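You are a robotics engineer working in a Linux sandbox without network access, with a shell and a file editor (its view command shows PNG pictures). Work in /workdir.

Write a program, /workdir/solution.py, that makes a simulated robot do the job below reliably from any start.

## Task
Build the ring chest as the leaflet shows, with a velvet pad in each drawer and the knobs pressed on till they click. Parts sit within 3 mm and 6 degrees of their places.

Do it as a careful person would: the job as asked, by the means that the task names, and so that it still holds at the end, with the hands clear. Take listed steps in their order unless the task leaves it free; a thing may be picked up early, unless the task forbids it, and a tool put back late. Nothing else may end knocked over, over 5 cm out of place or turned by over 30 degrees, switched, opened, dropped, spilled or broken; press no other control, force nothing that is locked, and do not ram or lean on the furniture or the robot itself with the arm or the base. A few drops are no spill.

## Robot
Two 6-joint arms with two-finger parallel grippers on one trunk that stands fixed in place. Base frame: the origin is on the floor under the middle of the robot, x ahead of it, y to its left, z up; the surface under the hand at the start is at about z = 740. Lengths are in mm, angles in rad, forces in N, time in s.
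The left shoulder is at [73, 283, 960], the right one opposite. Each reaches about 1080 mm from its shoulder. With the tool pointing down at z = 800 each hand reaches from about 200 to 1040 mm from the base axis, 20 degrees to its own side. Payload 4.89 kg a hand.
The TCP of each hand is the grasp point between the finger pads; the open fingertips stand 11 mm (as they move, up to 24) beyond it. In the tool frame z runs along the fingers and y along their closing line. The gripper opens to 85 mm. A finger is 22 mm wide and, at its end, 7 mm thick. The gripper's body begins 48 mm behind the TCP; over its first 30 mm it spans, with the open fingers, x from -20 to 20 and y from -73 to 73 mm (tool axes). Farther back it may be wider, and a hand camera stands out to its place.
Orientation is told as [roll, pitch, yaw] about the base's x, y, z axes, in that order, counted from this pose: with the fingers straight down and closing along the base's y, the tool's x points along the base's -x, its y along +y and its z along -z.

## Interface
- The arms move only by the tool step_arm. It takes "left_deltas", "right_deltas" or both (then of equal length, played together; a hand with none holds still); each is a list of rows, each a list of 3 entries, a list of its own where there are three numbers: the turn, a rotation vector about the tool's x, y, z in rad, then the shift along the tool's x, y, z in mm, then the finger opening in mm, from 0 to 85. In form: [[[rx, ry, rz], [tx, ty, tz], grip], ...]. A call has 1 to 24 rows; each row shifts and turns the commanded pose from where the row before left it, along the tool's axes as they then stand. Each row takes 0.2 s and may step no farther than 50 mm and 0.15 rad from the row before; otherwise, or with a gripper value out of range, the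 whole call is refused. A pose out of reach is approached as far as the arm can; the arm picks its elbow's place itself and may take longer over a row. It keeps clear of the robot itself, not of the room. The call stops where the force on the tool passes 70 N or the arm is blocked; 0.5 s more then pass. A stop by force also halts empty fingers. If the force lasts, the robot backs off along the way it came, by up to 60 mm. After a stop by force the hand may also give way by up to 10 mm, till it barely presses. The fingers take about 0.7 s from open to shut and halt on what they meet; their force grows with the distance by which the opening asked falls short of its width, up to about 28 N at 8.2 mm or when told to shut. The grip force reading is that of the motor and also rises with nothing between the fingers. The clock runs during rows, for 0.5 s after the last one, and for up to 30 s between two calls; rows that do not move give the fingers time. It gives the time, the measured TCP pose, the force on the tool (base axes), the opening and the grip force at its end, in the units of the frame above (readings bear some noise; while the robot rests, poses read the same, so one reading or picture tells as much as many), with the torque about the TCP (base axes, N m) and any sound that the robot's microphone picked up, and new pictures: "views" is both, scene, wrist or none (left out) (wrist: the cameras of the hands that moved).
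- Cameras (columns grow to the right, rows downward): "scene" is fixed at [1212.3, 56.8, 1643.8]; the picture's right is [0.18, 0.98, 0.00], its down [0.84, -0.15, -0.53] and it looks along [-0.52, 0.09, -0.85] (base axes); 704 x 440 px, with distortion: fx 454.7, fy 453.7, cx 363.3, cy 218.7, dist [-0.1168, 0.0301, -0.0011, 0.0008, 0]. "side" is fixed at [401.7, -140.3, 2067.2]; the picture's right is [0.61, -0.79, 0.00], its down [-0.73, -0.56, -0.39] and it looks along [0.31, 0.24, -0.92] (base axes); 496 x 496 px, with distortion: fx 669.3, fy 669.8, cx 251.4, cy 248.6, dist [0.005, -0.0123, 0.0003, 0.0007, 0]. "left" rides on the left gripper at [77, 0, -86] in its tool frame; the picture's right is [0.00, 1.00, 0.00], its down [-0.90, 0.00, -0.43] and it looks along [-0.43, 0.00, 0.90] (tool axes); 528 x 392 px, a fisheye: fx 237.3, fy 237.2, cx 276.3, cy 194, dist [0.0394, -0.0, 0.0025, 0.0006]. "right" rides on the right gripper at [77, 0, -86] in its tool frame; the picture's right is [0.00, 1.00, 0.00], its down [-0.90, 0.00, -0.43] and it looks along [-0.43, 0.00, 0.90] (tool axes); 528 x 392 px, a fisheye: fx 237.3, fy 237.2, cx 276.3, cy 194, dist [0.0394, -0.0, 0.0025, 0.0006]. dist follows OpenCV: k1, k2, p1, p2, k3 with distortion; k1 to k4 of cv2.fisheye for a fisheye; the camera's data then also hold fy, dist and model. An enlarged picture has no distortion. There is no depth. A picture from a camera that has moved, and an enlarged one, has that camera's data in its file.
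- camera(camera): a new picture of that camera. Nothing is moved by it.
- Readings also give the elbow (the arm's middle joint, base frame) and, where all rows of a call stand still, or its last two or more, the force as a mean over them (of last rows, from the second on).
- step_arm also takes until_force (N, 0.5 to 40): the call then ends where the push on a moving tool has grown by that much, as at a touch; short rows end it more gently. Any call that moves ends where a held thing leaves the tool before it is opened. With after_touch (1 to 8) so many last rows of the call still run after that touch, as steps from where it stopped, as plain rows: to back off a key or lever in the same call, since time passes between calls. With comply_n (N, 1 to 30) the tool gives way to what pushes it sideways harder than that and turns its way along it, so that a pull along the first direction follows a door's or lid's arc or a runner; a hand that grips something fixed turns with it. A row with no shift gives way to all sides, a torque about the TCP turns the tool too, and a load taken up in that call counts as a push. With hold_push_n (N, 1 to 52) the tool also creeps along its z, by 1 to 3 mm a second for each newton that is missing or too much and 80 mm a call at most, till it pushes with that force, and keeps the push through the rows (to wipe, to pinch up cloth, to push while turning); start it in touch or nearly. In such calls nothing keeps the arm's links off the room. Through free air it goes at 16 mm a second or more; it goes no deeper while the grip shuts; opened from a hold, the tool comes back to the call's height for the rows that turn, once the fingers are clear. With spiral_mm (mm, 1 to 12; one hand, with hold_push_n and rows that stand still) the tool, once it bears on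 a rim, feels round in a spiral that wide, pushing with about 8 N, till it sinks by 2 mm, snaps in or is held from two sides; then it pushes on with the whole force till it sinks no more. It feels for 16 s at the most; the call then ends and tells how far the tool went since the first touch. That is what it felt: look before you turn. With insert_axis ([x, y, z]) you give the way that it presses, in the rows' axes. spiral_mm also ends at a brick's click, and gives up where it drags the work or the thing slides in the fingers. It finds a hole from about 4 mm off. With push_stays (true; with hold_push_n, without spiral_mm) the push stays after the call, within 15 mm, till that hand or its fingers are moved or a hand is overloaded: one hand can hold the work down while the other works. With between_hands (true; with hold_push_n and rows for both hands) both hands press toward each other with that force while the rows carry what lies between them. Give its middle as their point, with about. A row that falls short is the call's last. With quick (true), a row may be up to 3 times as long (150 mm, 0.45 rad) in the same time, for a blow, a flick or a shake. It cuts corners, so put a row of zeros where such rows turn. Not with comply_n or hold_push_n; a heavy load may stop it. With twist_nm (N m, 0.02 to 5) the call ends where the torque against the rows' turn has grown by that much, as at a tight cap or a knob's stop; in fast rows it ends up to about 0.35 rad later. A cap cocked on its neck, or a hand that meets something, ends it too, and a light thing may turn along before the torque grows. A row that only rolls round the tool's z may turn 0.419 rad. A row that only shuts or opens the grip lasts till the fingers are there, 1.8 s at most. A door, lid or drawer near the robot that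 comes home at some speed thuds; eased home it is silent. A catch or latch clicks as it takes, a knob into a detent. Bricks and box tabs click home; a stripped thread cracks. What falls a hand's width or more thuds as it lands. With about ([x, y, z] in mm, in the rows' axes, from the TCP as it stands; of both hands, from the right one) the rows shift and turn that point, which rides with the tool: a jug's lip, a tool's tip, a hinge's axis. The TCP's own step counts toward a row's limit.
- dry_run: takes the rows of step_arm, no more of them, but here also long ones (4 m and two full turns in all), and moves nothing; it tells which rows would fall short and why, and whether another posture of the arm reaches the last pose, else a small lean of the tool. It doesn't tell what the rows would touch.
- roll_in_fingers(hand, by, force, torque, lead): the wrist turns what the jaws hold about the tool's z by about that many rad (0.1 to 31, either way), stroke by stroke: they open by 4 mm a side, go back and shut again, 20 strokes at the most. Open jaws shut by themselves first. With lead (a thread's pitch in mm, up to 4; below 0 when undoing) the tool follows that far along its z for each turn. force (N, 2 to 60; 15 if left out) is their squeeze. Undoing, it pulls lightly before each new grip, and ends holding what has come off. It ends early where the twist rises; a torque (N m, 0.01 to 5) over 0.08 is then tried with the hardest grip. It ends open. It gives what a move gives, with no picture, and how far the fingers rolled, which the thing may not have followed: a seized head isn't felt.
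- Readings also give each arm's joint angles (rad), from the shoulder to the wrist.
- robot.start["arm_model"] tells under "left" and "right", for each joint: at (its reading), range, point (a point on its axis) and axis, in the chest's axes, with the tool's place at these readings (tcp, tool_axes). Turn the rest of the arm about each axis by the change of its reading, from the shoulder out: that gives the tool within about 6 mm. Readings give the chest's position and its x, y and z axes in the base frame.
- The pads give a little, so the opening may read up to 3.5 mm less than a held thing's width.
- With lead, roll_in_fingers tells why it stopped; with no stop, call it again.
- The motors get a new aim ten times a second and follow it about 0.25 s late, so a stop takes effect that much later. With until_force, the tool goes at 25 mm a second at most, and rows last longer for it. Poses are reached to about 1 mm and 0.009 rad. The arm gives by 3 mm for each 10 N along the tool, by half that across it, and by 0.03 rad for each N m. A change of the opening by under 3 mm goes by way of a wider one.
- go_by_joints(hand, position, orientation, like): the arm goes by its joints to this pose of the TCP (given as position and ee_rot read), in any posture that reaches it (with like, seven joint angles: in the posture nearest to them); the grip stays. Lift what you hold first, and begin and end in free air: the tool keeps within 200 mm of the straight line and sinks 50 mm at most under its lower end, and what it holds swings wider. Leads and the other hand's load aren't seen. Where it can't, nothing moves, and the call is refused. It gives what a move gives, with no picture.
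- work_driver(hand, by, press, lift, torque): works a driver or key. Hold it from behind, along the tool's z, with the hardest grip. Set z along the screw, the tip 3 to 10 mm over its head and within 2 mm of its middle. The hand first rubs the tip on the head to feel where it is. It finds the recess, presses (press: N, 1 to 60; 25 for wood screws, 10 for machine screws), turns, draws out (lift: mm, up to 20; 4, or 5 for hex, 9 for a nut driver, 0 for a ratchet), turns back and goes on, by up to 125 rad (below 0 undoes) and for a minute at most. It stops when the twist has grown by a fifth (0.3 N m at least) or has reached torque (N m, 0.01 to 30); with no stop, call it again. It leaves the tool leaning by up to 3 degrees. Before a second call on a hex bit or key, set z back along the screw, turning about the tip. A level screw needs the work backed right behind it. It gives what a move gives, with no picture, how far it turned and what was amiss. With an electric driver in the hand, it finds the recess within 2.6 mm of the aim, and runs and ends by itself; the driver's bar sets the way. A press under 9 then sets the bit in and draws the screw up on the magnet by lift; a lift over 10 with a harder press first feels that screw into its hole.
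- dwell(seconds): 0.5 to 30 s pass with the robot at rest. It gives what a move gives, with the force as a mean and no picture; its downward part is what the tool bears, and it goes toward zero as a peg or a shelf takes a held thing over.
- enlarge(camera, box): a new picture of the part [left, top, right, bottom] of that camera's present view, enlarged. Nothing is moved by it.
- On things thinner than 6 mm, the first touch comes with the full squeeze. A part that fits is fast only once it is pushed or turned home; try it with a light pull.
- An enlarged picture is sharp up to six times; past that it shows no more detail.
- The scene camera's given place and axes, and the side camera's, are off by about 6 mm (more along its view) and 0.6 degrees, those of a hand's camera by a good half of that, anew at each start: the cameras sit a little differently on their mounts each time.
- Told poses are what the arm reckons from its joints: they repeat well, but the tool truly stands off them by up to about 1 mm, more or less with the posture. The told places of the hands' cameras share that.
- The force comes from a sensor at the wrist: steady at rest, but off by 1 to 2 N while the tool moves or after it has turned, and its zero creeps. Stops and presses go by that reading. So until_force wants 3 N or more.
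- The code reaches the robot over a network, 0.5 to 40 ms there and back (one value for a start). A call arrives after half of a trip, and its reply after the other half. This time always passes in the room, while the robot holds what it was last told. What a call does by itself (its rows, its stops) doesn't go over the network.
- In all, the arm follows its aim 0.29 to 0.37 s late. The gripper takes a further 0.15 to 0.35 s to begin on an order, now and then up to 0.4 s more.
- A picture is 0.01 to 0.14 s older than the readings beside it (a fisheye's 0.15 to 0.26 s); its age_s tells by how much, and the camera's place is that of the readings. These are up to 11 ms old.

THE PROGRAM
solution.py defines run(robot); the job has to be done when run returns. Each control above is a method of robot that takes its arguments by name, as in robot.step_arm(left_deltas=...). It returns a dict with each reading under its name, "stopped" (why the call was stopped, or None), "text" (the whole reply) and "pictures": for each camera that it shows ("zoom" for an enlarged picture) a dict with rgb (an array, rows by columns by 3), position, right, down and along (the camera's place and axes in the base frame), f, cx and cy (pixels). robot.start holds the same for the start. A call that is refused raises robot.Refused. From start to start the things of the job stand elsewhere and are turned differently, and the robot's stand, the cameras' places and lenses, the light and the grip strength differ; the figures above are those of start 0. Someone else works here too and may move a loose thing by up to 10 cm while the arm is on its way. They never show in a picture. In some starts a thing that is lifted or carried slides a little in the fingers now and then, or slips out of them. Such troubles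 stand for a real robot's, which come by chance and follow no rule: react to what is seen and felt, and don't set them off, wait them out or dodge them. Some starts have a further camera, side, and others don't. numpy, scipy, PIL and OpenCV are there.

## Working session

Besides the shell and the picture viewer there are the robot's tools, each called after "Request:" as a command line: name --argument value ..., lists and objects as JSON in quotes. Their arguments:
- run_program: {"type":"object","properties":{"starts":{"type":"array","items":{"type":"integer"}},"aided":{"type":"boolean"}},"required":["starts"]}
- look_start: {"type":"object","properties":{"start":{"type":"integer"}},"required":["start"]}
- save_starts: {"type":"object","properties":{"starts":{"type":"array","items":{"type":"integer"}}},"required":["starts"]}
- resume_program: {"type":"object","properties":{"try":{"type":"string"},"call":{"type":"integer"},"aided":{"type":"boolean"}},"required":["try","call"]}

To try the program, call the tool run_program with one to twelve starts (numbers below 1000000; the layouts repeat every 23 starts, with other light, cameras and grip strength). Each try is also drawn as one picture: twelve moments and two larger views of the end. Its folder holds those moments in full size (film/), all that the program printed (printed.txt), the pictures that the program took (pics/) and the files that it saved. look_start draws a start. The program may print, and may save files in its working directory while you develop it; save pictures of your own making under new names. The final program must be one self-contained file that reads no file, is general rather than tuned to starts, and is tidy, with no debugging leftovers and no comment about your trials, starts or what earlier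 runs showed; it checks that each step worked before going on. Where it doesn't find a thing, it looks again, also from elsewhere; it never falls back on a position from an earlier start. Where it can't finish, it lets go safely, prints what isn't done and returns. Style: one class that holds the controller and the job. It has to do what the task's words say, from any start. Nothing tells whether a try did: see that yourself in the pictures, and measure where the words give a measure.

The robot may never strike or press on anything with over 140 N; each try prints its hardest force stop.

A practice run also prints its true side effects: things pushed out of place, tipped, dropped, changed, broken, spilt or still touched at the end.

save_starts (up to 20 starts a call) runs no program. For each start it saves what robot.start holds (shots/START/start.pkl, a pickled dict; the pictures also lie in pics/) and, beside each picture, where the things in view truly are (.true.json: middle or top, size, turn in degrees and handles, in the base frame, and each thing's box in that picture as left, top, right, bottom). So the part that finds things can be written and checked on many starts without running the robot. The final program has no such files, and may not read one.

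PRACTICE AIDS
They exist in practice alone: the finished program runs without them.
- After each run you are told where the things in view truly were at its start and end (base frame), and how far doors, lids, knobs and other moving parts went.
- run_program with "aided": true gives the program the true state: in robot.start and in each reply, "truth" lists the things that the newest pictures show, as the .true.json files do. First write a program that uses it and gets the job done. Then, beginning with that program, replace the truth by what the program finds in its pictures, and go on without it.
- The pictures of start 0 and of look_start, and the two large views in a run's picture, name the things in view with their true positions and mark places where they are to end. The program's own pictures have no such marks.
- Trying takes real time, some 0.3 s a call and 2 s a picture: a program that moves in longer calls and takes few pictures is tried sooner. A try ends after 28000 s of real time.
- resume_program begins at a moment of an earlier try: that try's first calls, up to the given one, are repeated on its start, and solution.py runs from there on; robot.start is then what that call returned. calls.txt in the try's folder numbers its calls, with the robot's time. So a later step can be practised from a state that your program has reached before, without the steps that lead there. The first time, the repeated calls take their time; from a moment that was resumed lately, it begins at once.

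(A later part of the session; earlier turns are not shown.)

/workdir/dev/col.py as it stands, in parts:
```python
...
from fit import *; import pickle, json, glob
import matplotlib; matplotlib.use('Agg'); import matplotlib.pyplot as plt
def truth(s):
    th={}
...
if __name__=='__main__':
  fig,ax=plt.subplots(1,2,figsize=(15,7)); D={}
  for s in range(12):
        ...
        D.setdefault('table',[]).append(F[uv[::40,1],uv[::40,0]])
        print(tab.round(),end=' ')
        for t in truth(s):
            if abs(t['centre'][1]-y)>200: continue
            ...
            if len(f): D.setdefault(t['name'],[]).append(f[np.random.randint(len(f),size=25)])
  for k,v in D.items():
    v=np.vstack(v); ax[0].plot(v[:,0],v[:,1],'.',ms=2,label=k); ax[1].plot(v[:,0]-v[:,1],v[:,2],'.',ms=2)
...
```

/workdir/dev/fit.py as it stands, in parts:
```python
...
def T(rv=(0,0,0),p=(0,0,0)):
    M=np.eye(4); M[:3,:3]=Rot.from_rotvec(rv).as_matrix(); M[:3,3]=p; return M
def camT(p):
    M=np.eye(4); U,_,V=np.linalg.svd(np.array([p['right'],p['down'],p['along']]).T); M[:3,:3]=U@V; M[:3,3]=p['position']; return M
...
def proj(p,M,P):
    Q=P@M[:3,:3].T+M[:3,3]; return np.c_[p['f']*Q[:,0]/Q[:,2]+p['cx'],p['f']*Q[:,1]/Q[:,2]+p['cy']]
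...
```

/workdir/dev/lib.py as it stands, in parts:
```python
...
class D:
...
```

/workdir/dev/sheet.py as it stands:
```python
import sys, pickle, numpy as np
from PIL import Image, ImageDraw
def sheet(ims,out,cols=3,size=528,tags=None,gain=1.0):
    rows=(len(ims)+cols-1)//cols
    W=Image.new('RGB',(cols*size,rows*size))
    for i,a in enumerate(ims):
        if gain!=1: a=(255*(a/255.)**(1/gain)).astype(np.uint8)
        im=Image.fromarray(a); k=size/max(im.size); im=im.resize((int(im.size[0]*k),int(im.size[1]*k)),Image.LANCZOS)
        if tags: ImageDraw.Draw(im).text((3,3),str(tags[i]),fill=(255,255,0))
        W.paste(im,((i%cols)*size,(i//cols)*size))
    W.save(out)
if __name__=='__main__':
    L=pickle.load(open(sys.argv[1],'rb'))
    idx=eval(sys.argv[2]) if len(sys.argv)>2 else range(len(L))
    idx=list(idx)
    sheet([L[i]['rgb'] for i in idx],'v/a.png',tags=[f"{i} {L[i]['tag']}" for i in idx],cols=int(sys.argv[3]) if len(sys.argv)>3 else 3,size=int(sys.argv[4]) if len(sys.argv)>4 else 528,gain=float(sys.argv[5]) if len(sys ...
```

View /workdir/v/a.png

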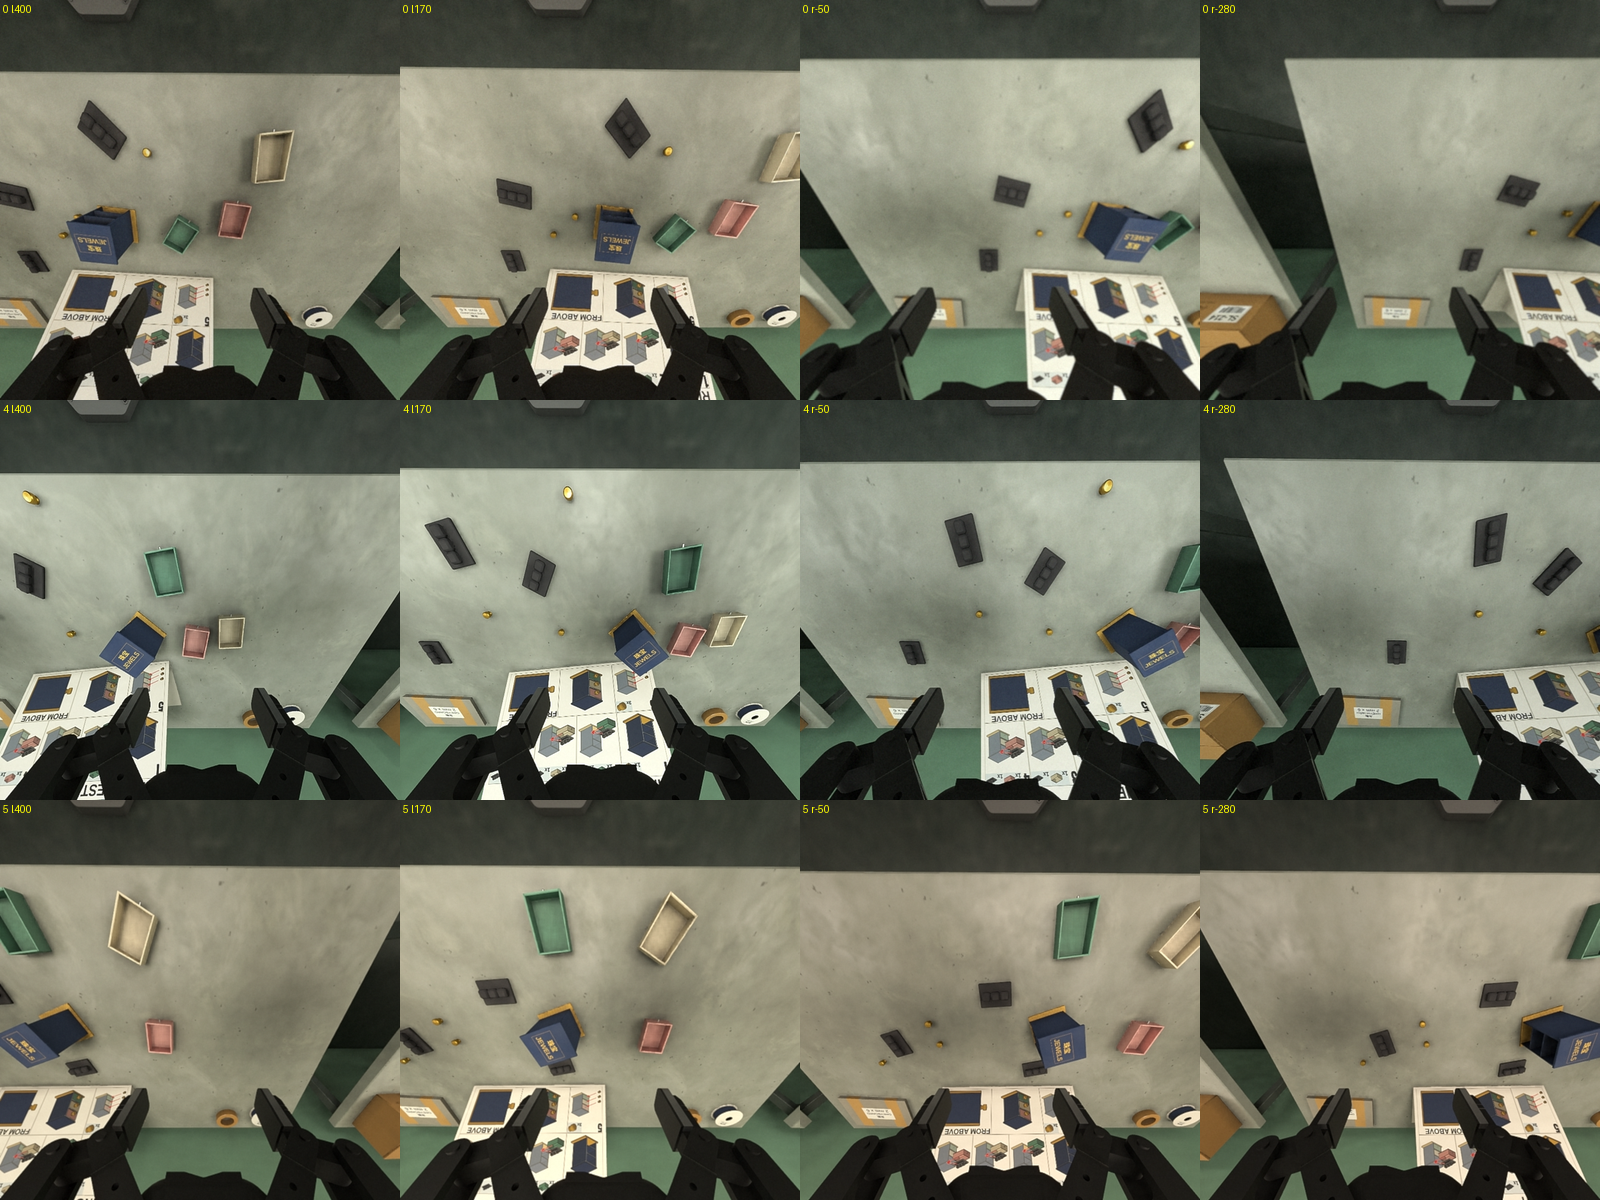

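```bash
cd /workdir; python3 - <<'E'
s=open('dev/col.py').read()
s=s.replace("import matplotlib; matplotlib.use('Agg'); import matplotlib.pyplot as plt\n","").replace("fig,ax=plt.subplots(1,2,figsize=(15,7)); ","").replace("        print(tab.round(),end=' ')\n","")
s=s[:s.index("  for k,v in D.items():")]+'''  im=np.full((700,1400,3),255,np.uint8)
  for i in range(0,700,35): im[i]=225; im[:,i]=225; im[:,700+i]=225
  im[350]=150; im[:,350]=150; im[:,1050]=150
  for (k,v),c in zip(sorted(D.items()),[(0,170,255),(255,0,0),(0,160,0),(0,0,255),(0,0,0)]):
    v=np.vstack(v); print(k,c)
    for a,b,l in v:
        cv2.circle(im,(int(350+a*350),int(350-b*350)),1,c,-1); cv2.circle(im,(int(1050+np.clip(a-b,-1,1)*350),int(350-l*175)),1,c,-1)
  cv2.imwrite('v/a.png',im); print(np.percentile(np.vstack(D['table']),[15,25,50,75,85,99],axis=0))
'''
open('dev/col.py','w').write(s)
E
python3 dev/col.py
```

```text
brass drawer knob (0, 170, 255)
ring chest case (255, 0, 0)
ring drawer (0, 160, 0)
table (0, 0, 255)
velvet ring pad (0, 0, 0)
[[-0.01435256 -0.01278773 -0.21331887]
 [-0.00967023 -0.00597264 -0.12182922]
 [-0.00204062  0.00546639  0.00246426]
 [ 0.00451491  0.01746967  0.10165042]
 [ 0.00825657  0.02427124  0.14623399]
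 [ 0.30505681  0.37462457  0.27300493]]
```

View /workdir/v/a.png

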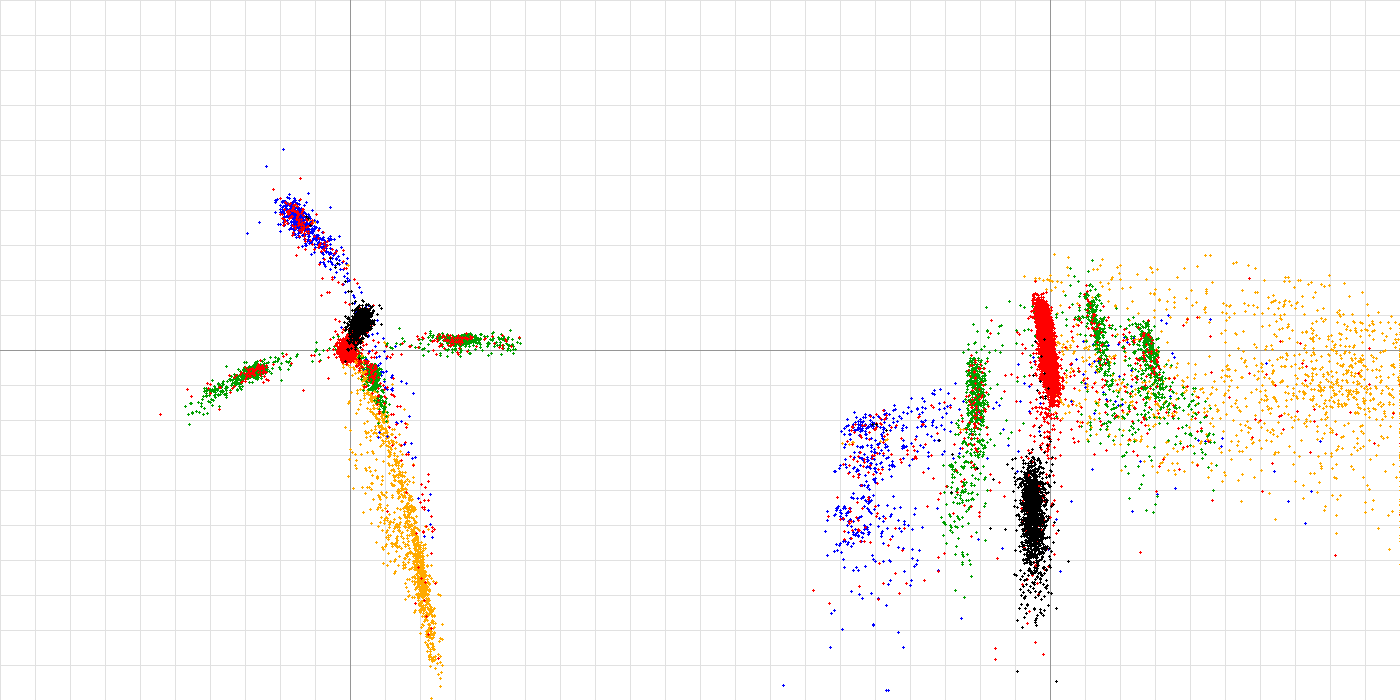

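```bash
cd /workdir; python3 - <<'E'
import sys; sys.path.insert(0,'dev')
from fit import *; import pickle
from sheet import sheet
def hand(st,h):
    M=np.eye(4); M[:3,:3]=Rot.from_euler('xyz',st[h+'_ee_rot']).as_matrix(); M[:3,3]=st[h+'_position']; return M
L=pickle.load(open('runs/005_start6/log.pkl','rb'))
for p in L[:5]:
    M=np.linalg.inv(hand(p['state'],'left'))@camT(p); print(M[:3,3].round(2),M[:3,2].round(4),M[:3,0].round(4))
for s in range(5):
    d=pickle.load(open(f'shots/{s}/start.pkl','rb'))
    for h in('left','right'):
        M=np.linalg.inv(hand(d,h))@camT(d['pictures'][h]); print(s,h,M[:3,3].round(2),M[:3,2].round(4),[d['pictures'][h][k] for k in('f','cx','cy')],d['pictures'][h]['dist'][0],d['pictures'][h]['rgb'].shape)
    for p in pickle.load(open(f'runs/009_start{s}/log.pkl','rb'))[:2]:
        M=np.linalg.inv(hand(p['state'],p['cam']))@camT(p); print('   ',M[:3,3].round(2))
x=pickle.load(open('dev/ba.pkl','rb')); c=np.array([x['cam',j] for j in range(6)])
p=L[2]; M=np.linalg.inv(camT(p)@T(c[:3]/200,c[3:]))@T((0,0,np.radians(x['case','A']+90)),(x['case','X'],x['case','Y'],x['z',0]+.74))
yy,xx=np.meshgrid(np.arange(50,-50,-.2),np.arange(50,-50,-.2)); uv=proj(p,M,np.c_[xx.ravel(),yy.ravel(),np.full(xx.size,111.2)]).reshape(500,500,2).astype(np.float32)
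a=cv2.remap(p['rgb'],uv[...,0],uv[...,1],1)
for i in range(0,500,50):
    for j in range(0,500,50): cv2.circle(a,(i,j),2,(255,0,0),-1)
ims=[a]
for s,(lx,ly,la) in((0,(1104,225,-94)),(4,(1081,113,-83))):
    p=pickle.load(open(f'runs/009_start{s}/log.pkl','rb'))[2]
    M=np.linalg.inv(camT(p))@T((0,0,np.radians(la+90)),(lx,ly,740))
    yy,xx=np.meshgrid(np.arange(250,-250,-1),np.arange(250,-250,-1)); uv=proj(p,M,np.c_[xx.ravel(),yy.ravel(),np.full(xx.size,0)]).reshape(500,500,2).astype(np.float32)
    a=cv2.remap(p['rgb'],uv[...,0],uv[...,1],1)
    for i in range(0,500,50):
        for j in range(0,500,50): cv2.circle(a,(i,j),2,(255,0,0),-1)
    ims.append(a)
sheet(ims,'v/a.png',3,500)
E
```

```text
[-76.56   0.5   87.45] [ 4.306e-01  9.000e-04 -9.025e-01] [-1.2e-03  1.0e+00  4.0e-04]
[-76.64   0.73  87.24] [ 4.306e-01 -3.000e-04 -9.025e-01] [-1.1e-03  1.0e+00 -8.0e-04]
[-76.17   0.87  87.33] [ 4.289e-01 -1.000e-04 -9.033e-01] [-9.e-04  1.e+00 -6.e-04]
[-77.17  -0.21  87.58] [ 0.4313  0.0011 -0.9022] [-1.8e-03  1.0e+00  4.0e-04]
[-76.48  -0.93  87.61] [ 0.431   0.0022 -0.9023] [-0.0016  1.      0.0017]
0 left [-77.4   -0.84  88.1 ] [ 0.4317  0.0016 -0.902 ] [237.3, 276.3, 194.0] 0.0394 (392, 528, 3)
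0 right [-77.5   0.3  85.5] [ 4.312e-01  6.000e-04 -9.023e-01] [237.3, 276.3, 194.0] 0.0394 (392, 528, 3)
    [-77.64  -0.95  87.96]
    [-77.68   0.32  85.5 ]
1 left [-77.5  -0.1  87.7] [ 4.315e-01 -8.000e-04 -9.021e-01] [237.3, 276.3, 194.0] 0.0394 (392, 528, 3)
1 right [-77.2   0.3  85.9] [ 4.309e-01 -3.000e-04 -9.024e-01] [237.3, 276.3, 194.0] 0.0394 (392, 528, 3)
    [-77.44  -0.69  87.56]
    [-77.69   0.19  85.73]
2 left [-76.6  -1.   87.9] [ 4.313e-01  3.000e-04 -9.022e-01] [237.3, 276.3, 194.0] 0.0394 (392, 528, 3)
2 right [-77.7   -0.56  85.4 ] [ 0.4319  0.0011 -0.9019] [237.3, 276.3, 194.0] 0.0394 (392, 528, 3)
    [-76.51  -1.28  88.02]
    [-77.55  -0.1   85.93]
3 left [-77.    -0.87  87.5 ] [ 0.4315  0.0015 -0.9021] [237.3, 276.3, 194.0] 0.0394 (392, 528, 3)
3 right [-77.6   -0.21  86.  ] [ 4.304e-01  3.000e-04 -9.026e-01] [237.3, 276.3, 194.0] 0.0394 (392, 528, 3)
    [-76.63  -0.83  87.74]
    [-7.762e+01 -8.000e-02  8.576e+01]
4 left [-76.1   0.6  87.2] [ 4.302e-01  5.000e-04 -9.027e-01] [237.3, 276.3, 194.0] 0.0394 (392, 528, 3)
4 right [-76.4  -0.3  85.6] [ 4.306e-01  1.000e-04 -9.026e-01] [237.3, 276.3, 194.0] 0.0394 (392, 528, 3)
    [-75.76   0.73  87.  ]
    [-76.59  -0.53  85.35]
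```

View /workdir/v/a.png

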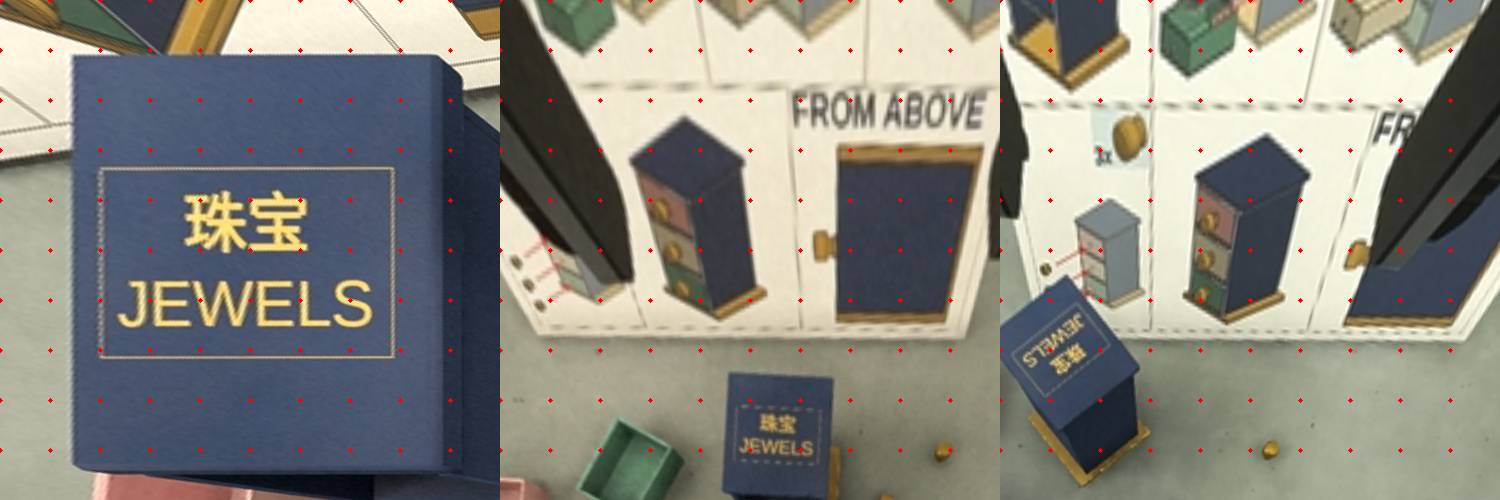

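```bash
cd /workdir; ls; ls dev runs; cat dev/lib.py; cat dev/fit.py
```

```text
dev
dump.py
pics
runs
shots
solution.py
start0
v
dev:
ba.pkl
ba.py
col.py
e1.py
e2.py
e3.py
e4.py
e5.py
e6.py
fit.py
grip.py
lib.py
sheet.py

runs:
003_start6
004_start6
005_start6
006_start6
007_start6
008_start6
009_start0
009_start1
009_start10
009_start11
009_start2
009_start3
009_start4
009_start5
009_start6
009_start7
009_start8
009_start9
import numpy as np, pickle, time
from scipy.spatial.transform import Rotation as Rot
R0=np.diag([-1.,1,-1])
def rotz(a): return Rot.from_rotvec([0,0,a]).as_matrix()
def roty(a): return Rot.from_rotvec([0,a,0]).as_matrix()
def toolR(yaw,tilt=0):
    # tilt>0: fingers point forward (along heading), camera goes low
    return rotz(np.radians(yaw))@roty(-np.radians(tilt))@R0
class D:
    def __init__(s,robot):
        s.r=robot; s.last=robot.start; s.grip={'left':85,'right':85}; s.log=[]
    def pose(s,h):
        return np.array(s.last[h+'_position']), Rot.from_euler('xyz',s.last[h+'_ee_rot']).as_matrix()@R0
    def call(s,**k):
        r=s.r.step_arm(**k); s.last={**s.last,**r}; s.rep=r
        if r['stopped']: print('STOPPED',r['stopped'])
        return r
    def goto(s,h,p,R=None,grip=None,step=40,**k):
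        p0,Ra=s.pose(h); p=np.array(p,float)
        if R is None: R=Ra
        if grip is not None: s.grip[h]=grip
        rv=Rot.from_matrix(Ra.T@R).as_rotvec()
        n=int(max(1,np.ceil(np.linalg.norm(p-p0)/step),np.ceil(np.linalg.norm(rv)/0.14)))
        rows=[]; Rc=Ra
        for i in range(n):
            rows.append([(rv/n).tolist(),(Rc.T@(p-p0)/n).tolist(),s.grip[h]]); Rc=Rc@Rot.from_rotvec(rv/n).as_matrix()
        for i in range(0,n,24):
            r=s.call(**{h+'_deltas':rows[i:i+24]},**k)
            if r['stopped']: break
        q,Rq=s.pose(h)
        print('goto',h,np.round(p,1),'err',np.round(q-p,2),np.round(Rot.from_matrix(Rq@R.T).as_rotvec(),4),'t',r['t'],'F',r[h+'_force'],'w',r[h+'_gripper_width'])
        return r
    def fingers(s,h,g):
        s.grip[h]=g
        r=s.call(**{h+'_deltas':[[[0,0,0],[0,0,0],g]]})
        print('fingers',g,r[h+'_gripper_width'],r[h+'_finger_force'],r['t'])
        return r
    def snap(s,cam,box=None,tag=''):
        t=time.time()
        if box is None: p=s.r.camera(camera=cam)['pictures'][cam]
        else: p=s.r.enlarge(camera=cam,box=[int(b) for b in box])['pictures']['zoom']
        s.log.append(dict(p,tag=tag,cam=cam,state={k:v for k,v in s.last.items() if k not in('pictures','text')}))
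        print('snap',tag,p['rgb'].shape,p['f'],p['cx'],p['cy'],p['along'],round(time.time()-t,2))
        return p
    def save(s,n='log.pkl'): pickle.dump(s.log,open(n,'wb'))
def campose(target,yaw,tilt,dist):
    # tool pose whose camera looks along its axis at target from dist
    R=toolR(yaw,tilt); along=R@np.array([-.4317,0,.9021])
    return np.array(target)-along*dist-R@np.array([77,0,-86.]),R
import numpy as np, cv2, itertools
from scipy.spatial import ConvexHull
from scipy.spatial.transform import Rotation as Rot
from scipy.ndimage import map_coordinates
def T(rv=(0,0,0),p=(0,0,0)):
    M=np.eye(4); M[:3,:3]=Rot.from_rotvec(rv).as_matrix(); M[:3,3]=p; return M
def camT(p):
    M=np.eye(4); U,_,V=np.linalg.svd(np.array([p['right'],p['down'],p['along']]).T); M[:3,:3]=U@V; M[:3,3]=p['position']; return M
def box(x0,x1,y0,y1,z0,z1,c):
    lo=np.array([x0,y0,z0],float); hi=np.array([x1,y1,z1],float); m=(lo+hi)/2; h=(hi-lo)/2
    return np.array([m+np.array(s)*(h-c*(1-np.eye(3)[k])) for s in itertools.product((-1,1),repeat=3) for k in range(3)])
def lathe(prof,n=24,axis='z',at=(0,0,0)):
    a=np.arange(n)*2*np.pi/n
    P=np.array([[r*np.cos(t),r*np.sin(t),z] for r,z in prof for t in a])
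    if axis=='-y': P=np.c_[P[:,0],-P[:,2],P[:,1]]
    return P+at
def topo(solids,step=2.0,minlen=2.5):
    "samples as (solid, i, j, t, n1, n2, smooth)"
    out=[]; planes=[]
    for k,V in enumerate(solids):
        H=ConvexHull(V); planes.append(np.unique(np.round(H.equations,5),axis=0))
        for f,nb in enumerate(H.neighbors):
            for m,g in enumerate(nb):
                d=H.equations[f,:3]@H.equations[g,:3]
                if g<f or d>0.9999: continue
                i,j=np.delete(H.simplices[f],m); L=np.linalg.norm(V[i]-V[j])
                if L<minlen and len(V)==24: continue
                n=max(1,int(L/step))
                for t in (np.arange(n)+.5)/n: out.append((k,i,j,t,*H.equations[f,:3],*H.equations[g,:3],d>0.95))
    return np.array(out),planes
def points(solids,S):
    off=np.cumsum([0]+[len(v) for v in solids]); V=np.vstack(solids); k=S[:,0].astype(int)
    A=V[off[k]+S[:,1].astype(int)]; B=V[off[k]+S[:,2].astype(int)]
    return A+(B-A)*S[:,3:4],(B-A)/np.linalg.norm(B-A,axis=1)[:,None]
def visible(P,S,planes,C):
    v=C-P; L=np.linalg.norm(v,axis=1); v=v/L[:,None]
    a=(S[:,4:7]*v).sum(1); b=(S[:,7:10]*v).sum(1)
    sil=(a>0)!=(b>0)
    ok=np.where(S[:,10]>0,sil,(a>0)|(b>0))
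    for k,E in enumerate(planes):
        d=P@E[:,:3].T+E[:,3]-0.05; r=v@E[:,:3].T
        with np.errstate(divide='ignore',invalid='ignore'): t=-d/r
        t0=np.where(r<0,t,-1e9).max(1); t1=np.where(r>0,t,1e9).min(1)
        ok&=~((t0<t1)&(t1>0.3)&(S[:,0]!=k))
    return ok,sil
def proj(p,M,P):
    Q=P@M[:3,:3].T+M[:3,3]; return np.c_[p['f']*Q[:,0]/Q[:,2]+p['cx'],p['f']*Q[:,1]/Q[:,2]+p['cy']]
def prep(p,sig=0.8):
    return cv2.GaussianBlur(p['rgb'].astype(np.float32)/100,(0,0),sig)
def search(img,uv,n,rng,prior=None):
    s=np.arange(-rng-1,rng+1.01,0.5); t=np.c_[-n[:,1],n[:,0]]
    pr=0
    for o in (-2,-1,0,1,2):
        X=(uv[:,None]+s[None,:,None]*n[:,None]+o*t[:,None]).astype(np.float32)
        pr=pr+cv2.remap(img,X[...,0],X[...,1],cv2.INTER_LINEAR,borderMode=cv2.BORDER_REPLICATE)/5
    g=np.linalg.norm(pr[:,2:]-pr[:,:-2],axis=2); s=s[1:-1]
    pk=(g[:,1:-1]>=g[:,2:])&(g[:,1:-1]>g[:,:-2])
    sc=np.where(pk,g[:,1:-1]*np.exp(-.5*(s[1:-1]/(rng*.6))**2),0)
    i=sc.argmax(1)+1; r=np.arange(len(i)); a,b,c=g[r,i-1],g[r,i],g[r,i+1]
    d=s[i]+0.25*(a-c)/np.minimum(a-2*b+c,-1e-9)
    return d,np.where(sc.max(1)>0,b,0)
def case_model(g):
    c=.5
    return [box(-43,43,g['py0'],g['py1'],0,g['pz'],g['cp']),
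        box(-g['lx'],g['lx'],g['ly0'],g['ly1'],g['lz0'],g['lz1'],g['cp']),
        box(-g['so'],-g['si'],g['sy0'],g['sy1'],g['pz'],g['lz0'],c),box(g['si'],g['so'],g['sy0'],g['sy1'],g['pz'],g['lz0'],c),
        box(-g['so'],g['so'],g['sy1'],g['by1'],g['pz'],g['lz0'],c),
        box(-g['si'],g['si'],g['hy0'],g['sy1'],g['h1a'],g['h1b'],c),box(-g['si'],g['si'],g['hy0'],g['sy1'],g['h2a'],g['h2b'],c)]
CASE=dict(cp=1,py0=-43.5,py1=43.5,pz=6,lx=37,ly0=-43.5,ly1=40.5,lz0=107,lz1=111,so=32.5,si=30,sy0=-43.5,sy1=35,by1=37.5,hy0=-43.5,h1a=38,h1b=40.5,h2a=72.5,h2b=75)
def drawer_model(g):
    xo,xi,yo,yi,b,h,cw,ch=[g[k] for k in('xo','xi','yo','yi','b','h','cw','ch')]
    out=[box(-xo,xo,-yo,yo,0,b,.5)]
    for s in(-1,1):
        out.append(np.array([[s*x,y,z] for y in(-yo,yo) for x,z in[(xo,b),(xi,b),(xi,h-ch),(xi+cw,h),(xo,h)]]))
        out.append(np.array([[x,s*y,z] for x in(-xi,xi) for y,z in[(yo,b),(yi,b),(yi,h-ch),(yi+cw,h),(yo,h)]]))
    return out+[lathe([(g['sr'],0),(g['sr'],g['sl']-1),(g['sr']-1,g['sl'])],axis='-y',at=(0,-yo,g['sz']))]
DRAWER=dict(xo=29,xi=26.5,yo=39,yi=36.5,b=2.5,h=30,sr=2,sl=6,sz=15,cw=1,ch=1.5)
def pad_model(g):
    return [box(-g['x'],g['x'],-g['y'],g['y'],0,g['b'],g['c'])]+[box(-g['rx'],g['rx'],k*g['pitch']-g['ry'],k*g['pitch']+g['ry'],g['r0'],g['h'],g['rc']) for k in(-1,0,1)]
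PAD=dict(x=25.5,y=35.5,b=7,c=1.5,rx=9,ry=9.8,pitch=20,r0=6,h=22,rc=3.3)
def knob_model(g):
    return [lathe([(g['rf'],0),(g['rf'],g['z1']),(g['rn'],g['z2'])],32),lathe([(g['rn'],g['z2']),(g['rn'],g['z3'])],32),lathe([(g['rn'],g['z3']),(g['rh'],g['z4']),(g['rh'],g['z5']),(g['rt'],g['z6'])],32)]
KNOB=dict(rf=6,rn=4.7,rh=7.5,rt=6,z1=1.2,z2=3,z3=5.5,z4=7.5,z5=14,z6=16)
def overlay(p,M,solids,up=2,step=1.):
    S,pl=topo(solids,step); P,D=points(solids,S); ok,sil=visible(P,S,pl,np.linalg.inv(M)[:3,3])
    im=cv2.resize((255*(p['rgb']/255.)**.7).astype(np.uint8),None,fx=up,fy=up,interpolation=cv2.INTER_CUBIC)
    for u in (proj(p,M,P[ok])+.5)*up-.5: cv2.circle(im,(int(round(u[0])),int(round(u[1]))),0,(255,0,0),-1)
    return im
```

```bash
cd /workdir; cat dev/ba.py; cat dev/e6.py; cat dev/col.py; cat dev/sheet.py; cat shots/0/pics/000_scene.true.json 2>/dev/null | head -c 3500; ls shots/0 shots/0/*
```

```text
import sys; sys.path.insert(0,'dev')
from fit import *; import pickle
from scipy.optimize import least_squares
from sheet import sheet
L=pickle.load(open('runs/005_start6/log.pkl','rb'))
objs={'case':(case_model,CASE,[923,65,-107],[0,1,2,3,4,5,6,15]),'drawer':(drawer_model,DRAWER,[716.3+3,213.3,-85],[7,8,9,10,11,12]),'pad':(pad_model,PAD,[739,-22,57],[13,14,16]),'knob':(knob_model,KNOB,[815,-102,0],[17,18,19])}
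x={}
for o,(m,g,p,v) in objs.items():
    for k in g: x[o,k]=float(g[k])
    x[o,'X'],x[o,'Y'],x[o,'A']=map(float,p)
for i in range(6): x['cam',i]=0.
x['z',0]=740.
for i in range(len(L)):
    for j in range(6): x['v',i,j]=0.
x0=dict(x)
def pose(x,o,i):
    v=np.array([x['v',i,j] for j in range(6)]); c=np.array([x['cam',j] for j in range(6)])
    return np.linalg.inv(camT(L[i])@T((c[:3]+v[:3])/200,c[3:]+v[3:]))@T((0,0,np.radians(x[o,'A'])),(x[o,'X'],x[o,'Y'],x['z',0]))
def sol(x,o): return objs[o][0]({k:x[o,k] for k in objs[o][1]})
for it,(rng,geo,sig) in enumerate([(25,0,2),(20,0,2),(12,0,1.5),(8,0,1.2),(6,0,1),(4,0,1),(3.1,1,.8),(3,1,.8),(3,1,.8),(2,1,.7),(2,1,.7),(1.5,1,.7),(1.5,1,.7)]):
    obs=[]; tp={}
    for o in objs:
        s=sol(x,o); S,pl=topo(s); P,D=points(s,S); tp[o]=S
        for i in objs[o][3]:
            M=pose(x,o,i); ok,sil=visible(P,S,pl,np.linalg.inv(M)[:3,3])
            if rng>3: ok&=sil
            uv=proj(L[i],M,P); t=proj(L[i],M,P+.1*D)-uv; t/=np.linalg.norm(t,axis=1)[:,None]; n=np.c_[-t[:,1],t[:,0]]
            ok&=(uv>5).all(1)&(uv<522).all(1); idx=np.where(ok)[0]
            d,g=search(prep(L[i],sig),uv[idx],n[idx],rng)
            k=g>0.025/sig
            obs.append((o,i,idx[k],n[idx][k],(uv[idx]+d[:,None]*n[idx])[k],np.minimum(1,g[k]*sig/0.15)))
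    keys=[k for k in x if (k[0] in('cam','z') or k[1] in('X','Y','A') or (k[0]=='v' and it>1) or (geo and k[0]!='v'))]
    sg=np.array([4 if k[0]=='cam' else .05 if k[0]=='v' else 5 if k[1] in('X','Y','A') else .1 if k[0]=='z' else .5 for k in keys])
    def res(x):
        P={o:points(sol(x,o),tp[o])[0] for o in objs}
        return np.concatenate([((proj(L[i],pose(x,o,i),P[o][idx])-q)*n).sum(1) for o,i,idx,n,q,w in obs])
    W=np.concatenate([o[5] for o in obs]); r=res(x)
    J=np.array([(res({**x,k:x[k]+1e-3})-r)/1e-3 for k in keys]).T
    pr=np.array([x[k]-x0[k] for k in keys]); dx=np.zeros(len(keys))
    for _ in range(10):
        e=r+J@dx; w=W/(1+(e/(rng*.25))**2)
        dx=np.linalg.solve(J.T@(J*w[:,None])+np.diag(1/sg**2),-J.T@(w*r)-pr/sg**2)
    for k,v in zip(keys,dx): x[k]+=v
    print(it,len(r),np.median(abs(e)),np.round([x['cam',j] for j in range(6)],2),round(x['z',0],2))
for o in objs: print(o,{k[1]:round(float(v),2) for k,v in x.items() if k[0]==o})
print(np.round([[x['v',i,j] for j in range(6)] for i in range(len(L))],2))
pickle.dump(x,open('dev/ba.pkl','wb'))
sheet([overlay(L[i],pose(x,o,i),sol(x,o)) for o,i in [('case',0),('case',4),('drawer',11),('pad',14)]],'v/a.png',2,800)
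def run(robot):
    d=D(robot)
    def both(yl,yr):
        rows={}
        for h,y in(('left',yl),('right',yr)):
            p0,Ra=d.pose(h); R=toolR(0,8); p=np.array([810,y,1030.]); n=10
            rv=Rot.from_matrix(Ra.T@R).as_rotvec(); Rc=Ra; rows[h+'_deltas']=[]
            for i in range(n):
                rows[h+'_deltas'].append([(rv/n).tolist(),(Rc.T@(p-p0)/n).tolist(),85]); Rc=Rc@Rot.from_rotvec(rv/n).as_matrix()
            rows[h+'_deltas']+=[[[0,0,0],[0,0,0],85]]*2
        d.call(**rows)
    box=[276-190,5,276+190,290]
    both(400,-50); d.snap('left',box,'l400'); d.snap('right',box,'r-50')
    both(170,-280); d.snap('left',box,'l170'); d.snap('right',box,'r-280')
    d.save()
import sys; sys.path.insert(0,'dev')
from fit import *; import pickle, json, glob
def truth(s):
    th={}
    for f in glob.glob(f'shots/{s%23}/pics/*.true.json'):
        for t in json.load(open(f))['things']: th[(t['name'],tuple(t['centre']))]=t
    return list(th.values())
if __name__=='__main__':
  D={}
  for s in range(12):
    for p in pickle.load(open(f'runs/009_start{s}/log.pkl','rb')):
        Mi=np.linalg.inv(camT(p)); rgb=cv2.GaussianBlur(p['rgb'].astype(np.float32),(0,0),.8)+4
        y=p['position'][1]
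        G=np.array([[x,y+dy,740] for x in range(650,990,6) for dy in range(-200,200,6)]); uv=proj(p,Mi,G).round().astype(int); k=((uv>=0)&(uv<528)).all(1); uv=uv[k]
        c=rgb[uv[:,1],uv[:,0]]; tab=np.median(c,0); N=np.log(rgb/tab)
        F=np.dstack([N[...,0]-N[...,1],N[...,2]-N[...,1],N.mean(2)])
        D.setdefault('table',[]).append(F[uv[::40,1],uv[::40,0]])
        for t in truth(s):
            if abs(t['centre'][1]-y)>200: continue
            sz={'ring chest case':(33,38,111),'ring drawer':(28,38,30),'velvet ring pad':(24,34,7),'brass drawer knob':(4,4,14)}[t['name']]
            P=np.array([[a*sz[0],b*sz[1],z] for a in(-1,1) for b in(-1,1) for z in(3,sz[2])])
            M=Mi@T((0,0,np.radians(t['yaw'])),(*t['centre'][:2],740)); m=np.zeros((528,528),np.uint8)
            cv2.fillConvexPoly(m,cv2.convexHull(proj(p,M,P).round().astype(np.int32)),1)
            if 'knob' not in t['name']: m=cv2.erode(m,np.ones((5,5)))
            f=F[m>0]
            if len(f): D.setdefault(t['name'],[]).append(f[np.random.randint(len(f),size=25)])
  im=np.full((700,1400,3),255,np.uint8)
  for i in range(0,700,35): im[i]=225; im[:,i]=225; im[:,700+i]=225
  im[350]=150; im[:,350]=150; im[:,1050]=150
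  for (k,v),c in zip(sorted(D.items()),[(0,170,255),(255,0,0),(0,160,0),(0,0,255),(0,0,0)]):
    v=np.vstack(v); print(k,c)
    for a,b,l in v:
        cv2.circle(im,(int(350+a*350),int(350-b*350)),1,c,-1); cv2.circle(im,(int(1050+np.clip(a-b,-1,1)*350),int(350-l*175)),1,c,-1)
  cv2.imwrite('v/a.png',im); print(np.percentile(np.vstack(D['table']),[15,25,50,75,85,99],axis=0))
import sys, pickle, numpy as np
from PIL import Image, ImageDraw
def sheet(ims,out,cols=3,size=528,tags=None,gain=1.0):
    rows=(len(ims)+cols-1)//cols
    W=Image.new('RGB',(cols*size,rows*size))
    for i,a in enumerate(ims):
        if gain!=1: a=(255*(a/255.)**(1/gain)).astype(np.uint8)
        im=Image.fromarray(a); k=size/max(im.size); im=im.resize((int(im.size[0]*k),int(im.size[1]*k)),Image.LANCZOS)
        if tags: ImageDraw.Draw(im).text((3,3),str(tags[i]),fill=(255,255,0))
        W.paste(im,((i%cols)*size,(i//cols)*size))
    W.save(out)
if __name__=='__main__':
    L=pickle.load(open(sys.argv[1],'rb'))
    idx=eval(sys.argv[2]) if len(sys.argv)>2 else range(len(L))
    idx=list(idx)
    sheet([L[i]['rgb'] for i in idx],'v/a.png',tags=[f"{i} {L[i]['tag']}" for i in idx],cols=int(sys.argv[3]) if len(sys.argv)>3 else 3,size=int(sys.argv[4]) if len(sys.argv)>4 else 528,gain=float(sys.argv[5]) if len(sys.argv)>5 else 1.3)
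{"time_s": 0.0, "things": [{"name": "ring chest case", "centre": [856.0, 200.0, 796.0], "size": [86.0, 87.0, 111.0], "yaw": -97.0, "tilt": 0, "foot_top_z": [740.0, 851.0], "box": [379, 244, 426, 308]}, {"name": "ring drawer", "centre": [874.0, 354.0, 755.0], "size": [58.0, 30.0, 84.0], "yaw": -123.0, "tilt": 90, "foot_top_z": [740.0, 770.0], "box": [454, 258, 493, 305]}, {"name": "velvet ring pad", "centre": [788.0, -19.0, 751.0], "size": [51.0, 71.0, 22.0], "yaw": -13.0, "tilt": 0, "foot_top_z": [740.0, 762.0], "box": [276, 263, 312, 287]}, {"name": "ring drawer", "centre": [713.0, 536.0, 755.0], "size": [58.0, 30.0, 84.0], "yaw": -85.0, "tilt": 90, "foot_top_z": [740.0, 770.0], "box": [508, 187, 548, 226]}, {"name": "velvet ring pad", "centre": [676.0, 221.0, 751.0], "size": [51.0, 71.0, 22.0], "yaw": 135.0, "tilt": 0, "foot_top_z": [740.0, 762.0], "box": [374, 201, 412, 231]}, {"name": "ring drawer", "centre": [834.0, 479.0, 755.0], "size": [58.0, 30.0, 84.0], "yaw": -97.0, "tilt": 90, "foot_top_z": [740.0, 770.0], "box": [505, 237, 542, 275]}, {"name": "velvet ring pad", "centre": [966.0, -77.0, 751.0], "size": [51.0, 71.0, 22.0], "yaw": 90.0, "tilt": 0, "foot_top_z": [740.0, 762.0], "box": [261, 340, 290, 381]}, {"name": "brass drawer knob", "centre": [707.0, 299.0, 748.0], "size": [15.0, 15.0, 16.0], "yaw": 171.0, "tilt": 0, "foot_top_z": [740.0, 756.0], "box": [425, 216, 432, 224]}, {"name": "brass drawer knob", "centre": [881.0, 52.0, 748.0], "size": [15.0, 15.0, 16.0], "yaw": 122.0, "tilt": 0, "foot_top_z": [740.0, 756.0], "box": [330, 305, 337, 313]}, {"name": "brass drawer knob", "centre": [834.0, 111.0, 748.0], "size": [15.0, 15.0, 16.0], "yaw": 30.0, "tilt": 0, "foot_top_z": [740.0, 756.0], "box": [354, 280, 361, 288]}]}shots/0/start.pkl

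shots/0:
pics
start.pkl

shots/0/pics:
000_left.json
000_left.png
000_left.true.json
000_right.json
000_right.png
000_right.true.json
000_scene.json
000_scene.png
000_scene.true.json
000_side.json
000_side.png
000_side.true.json
```

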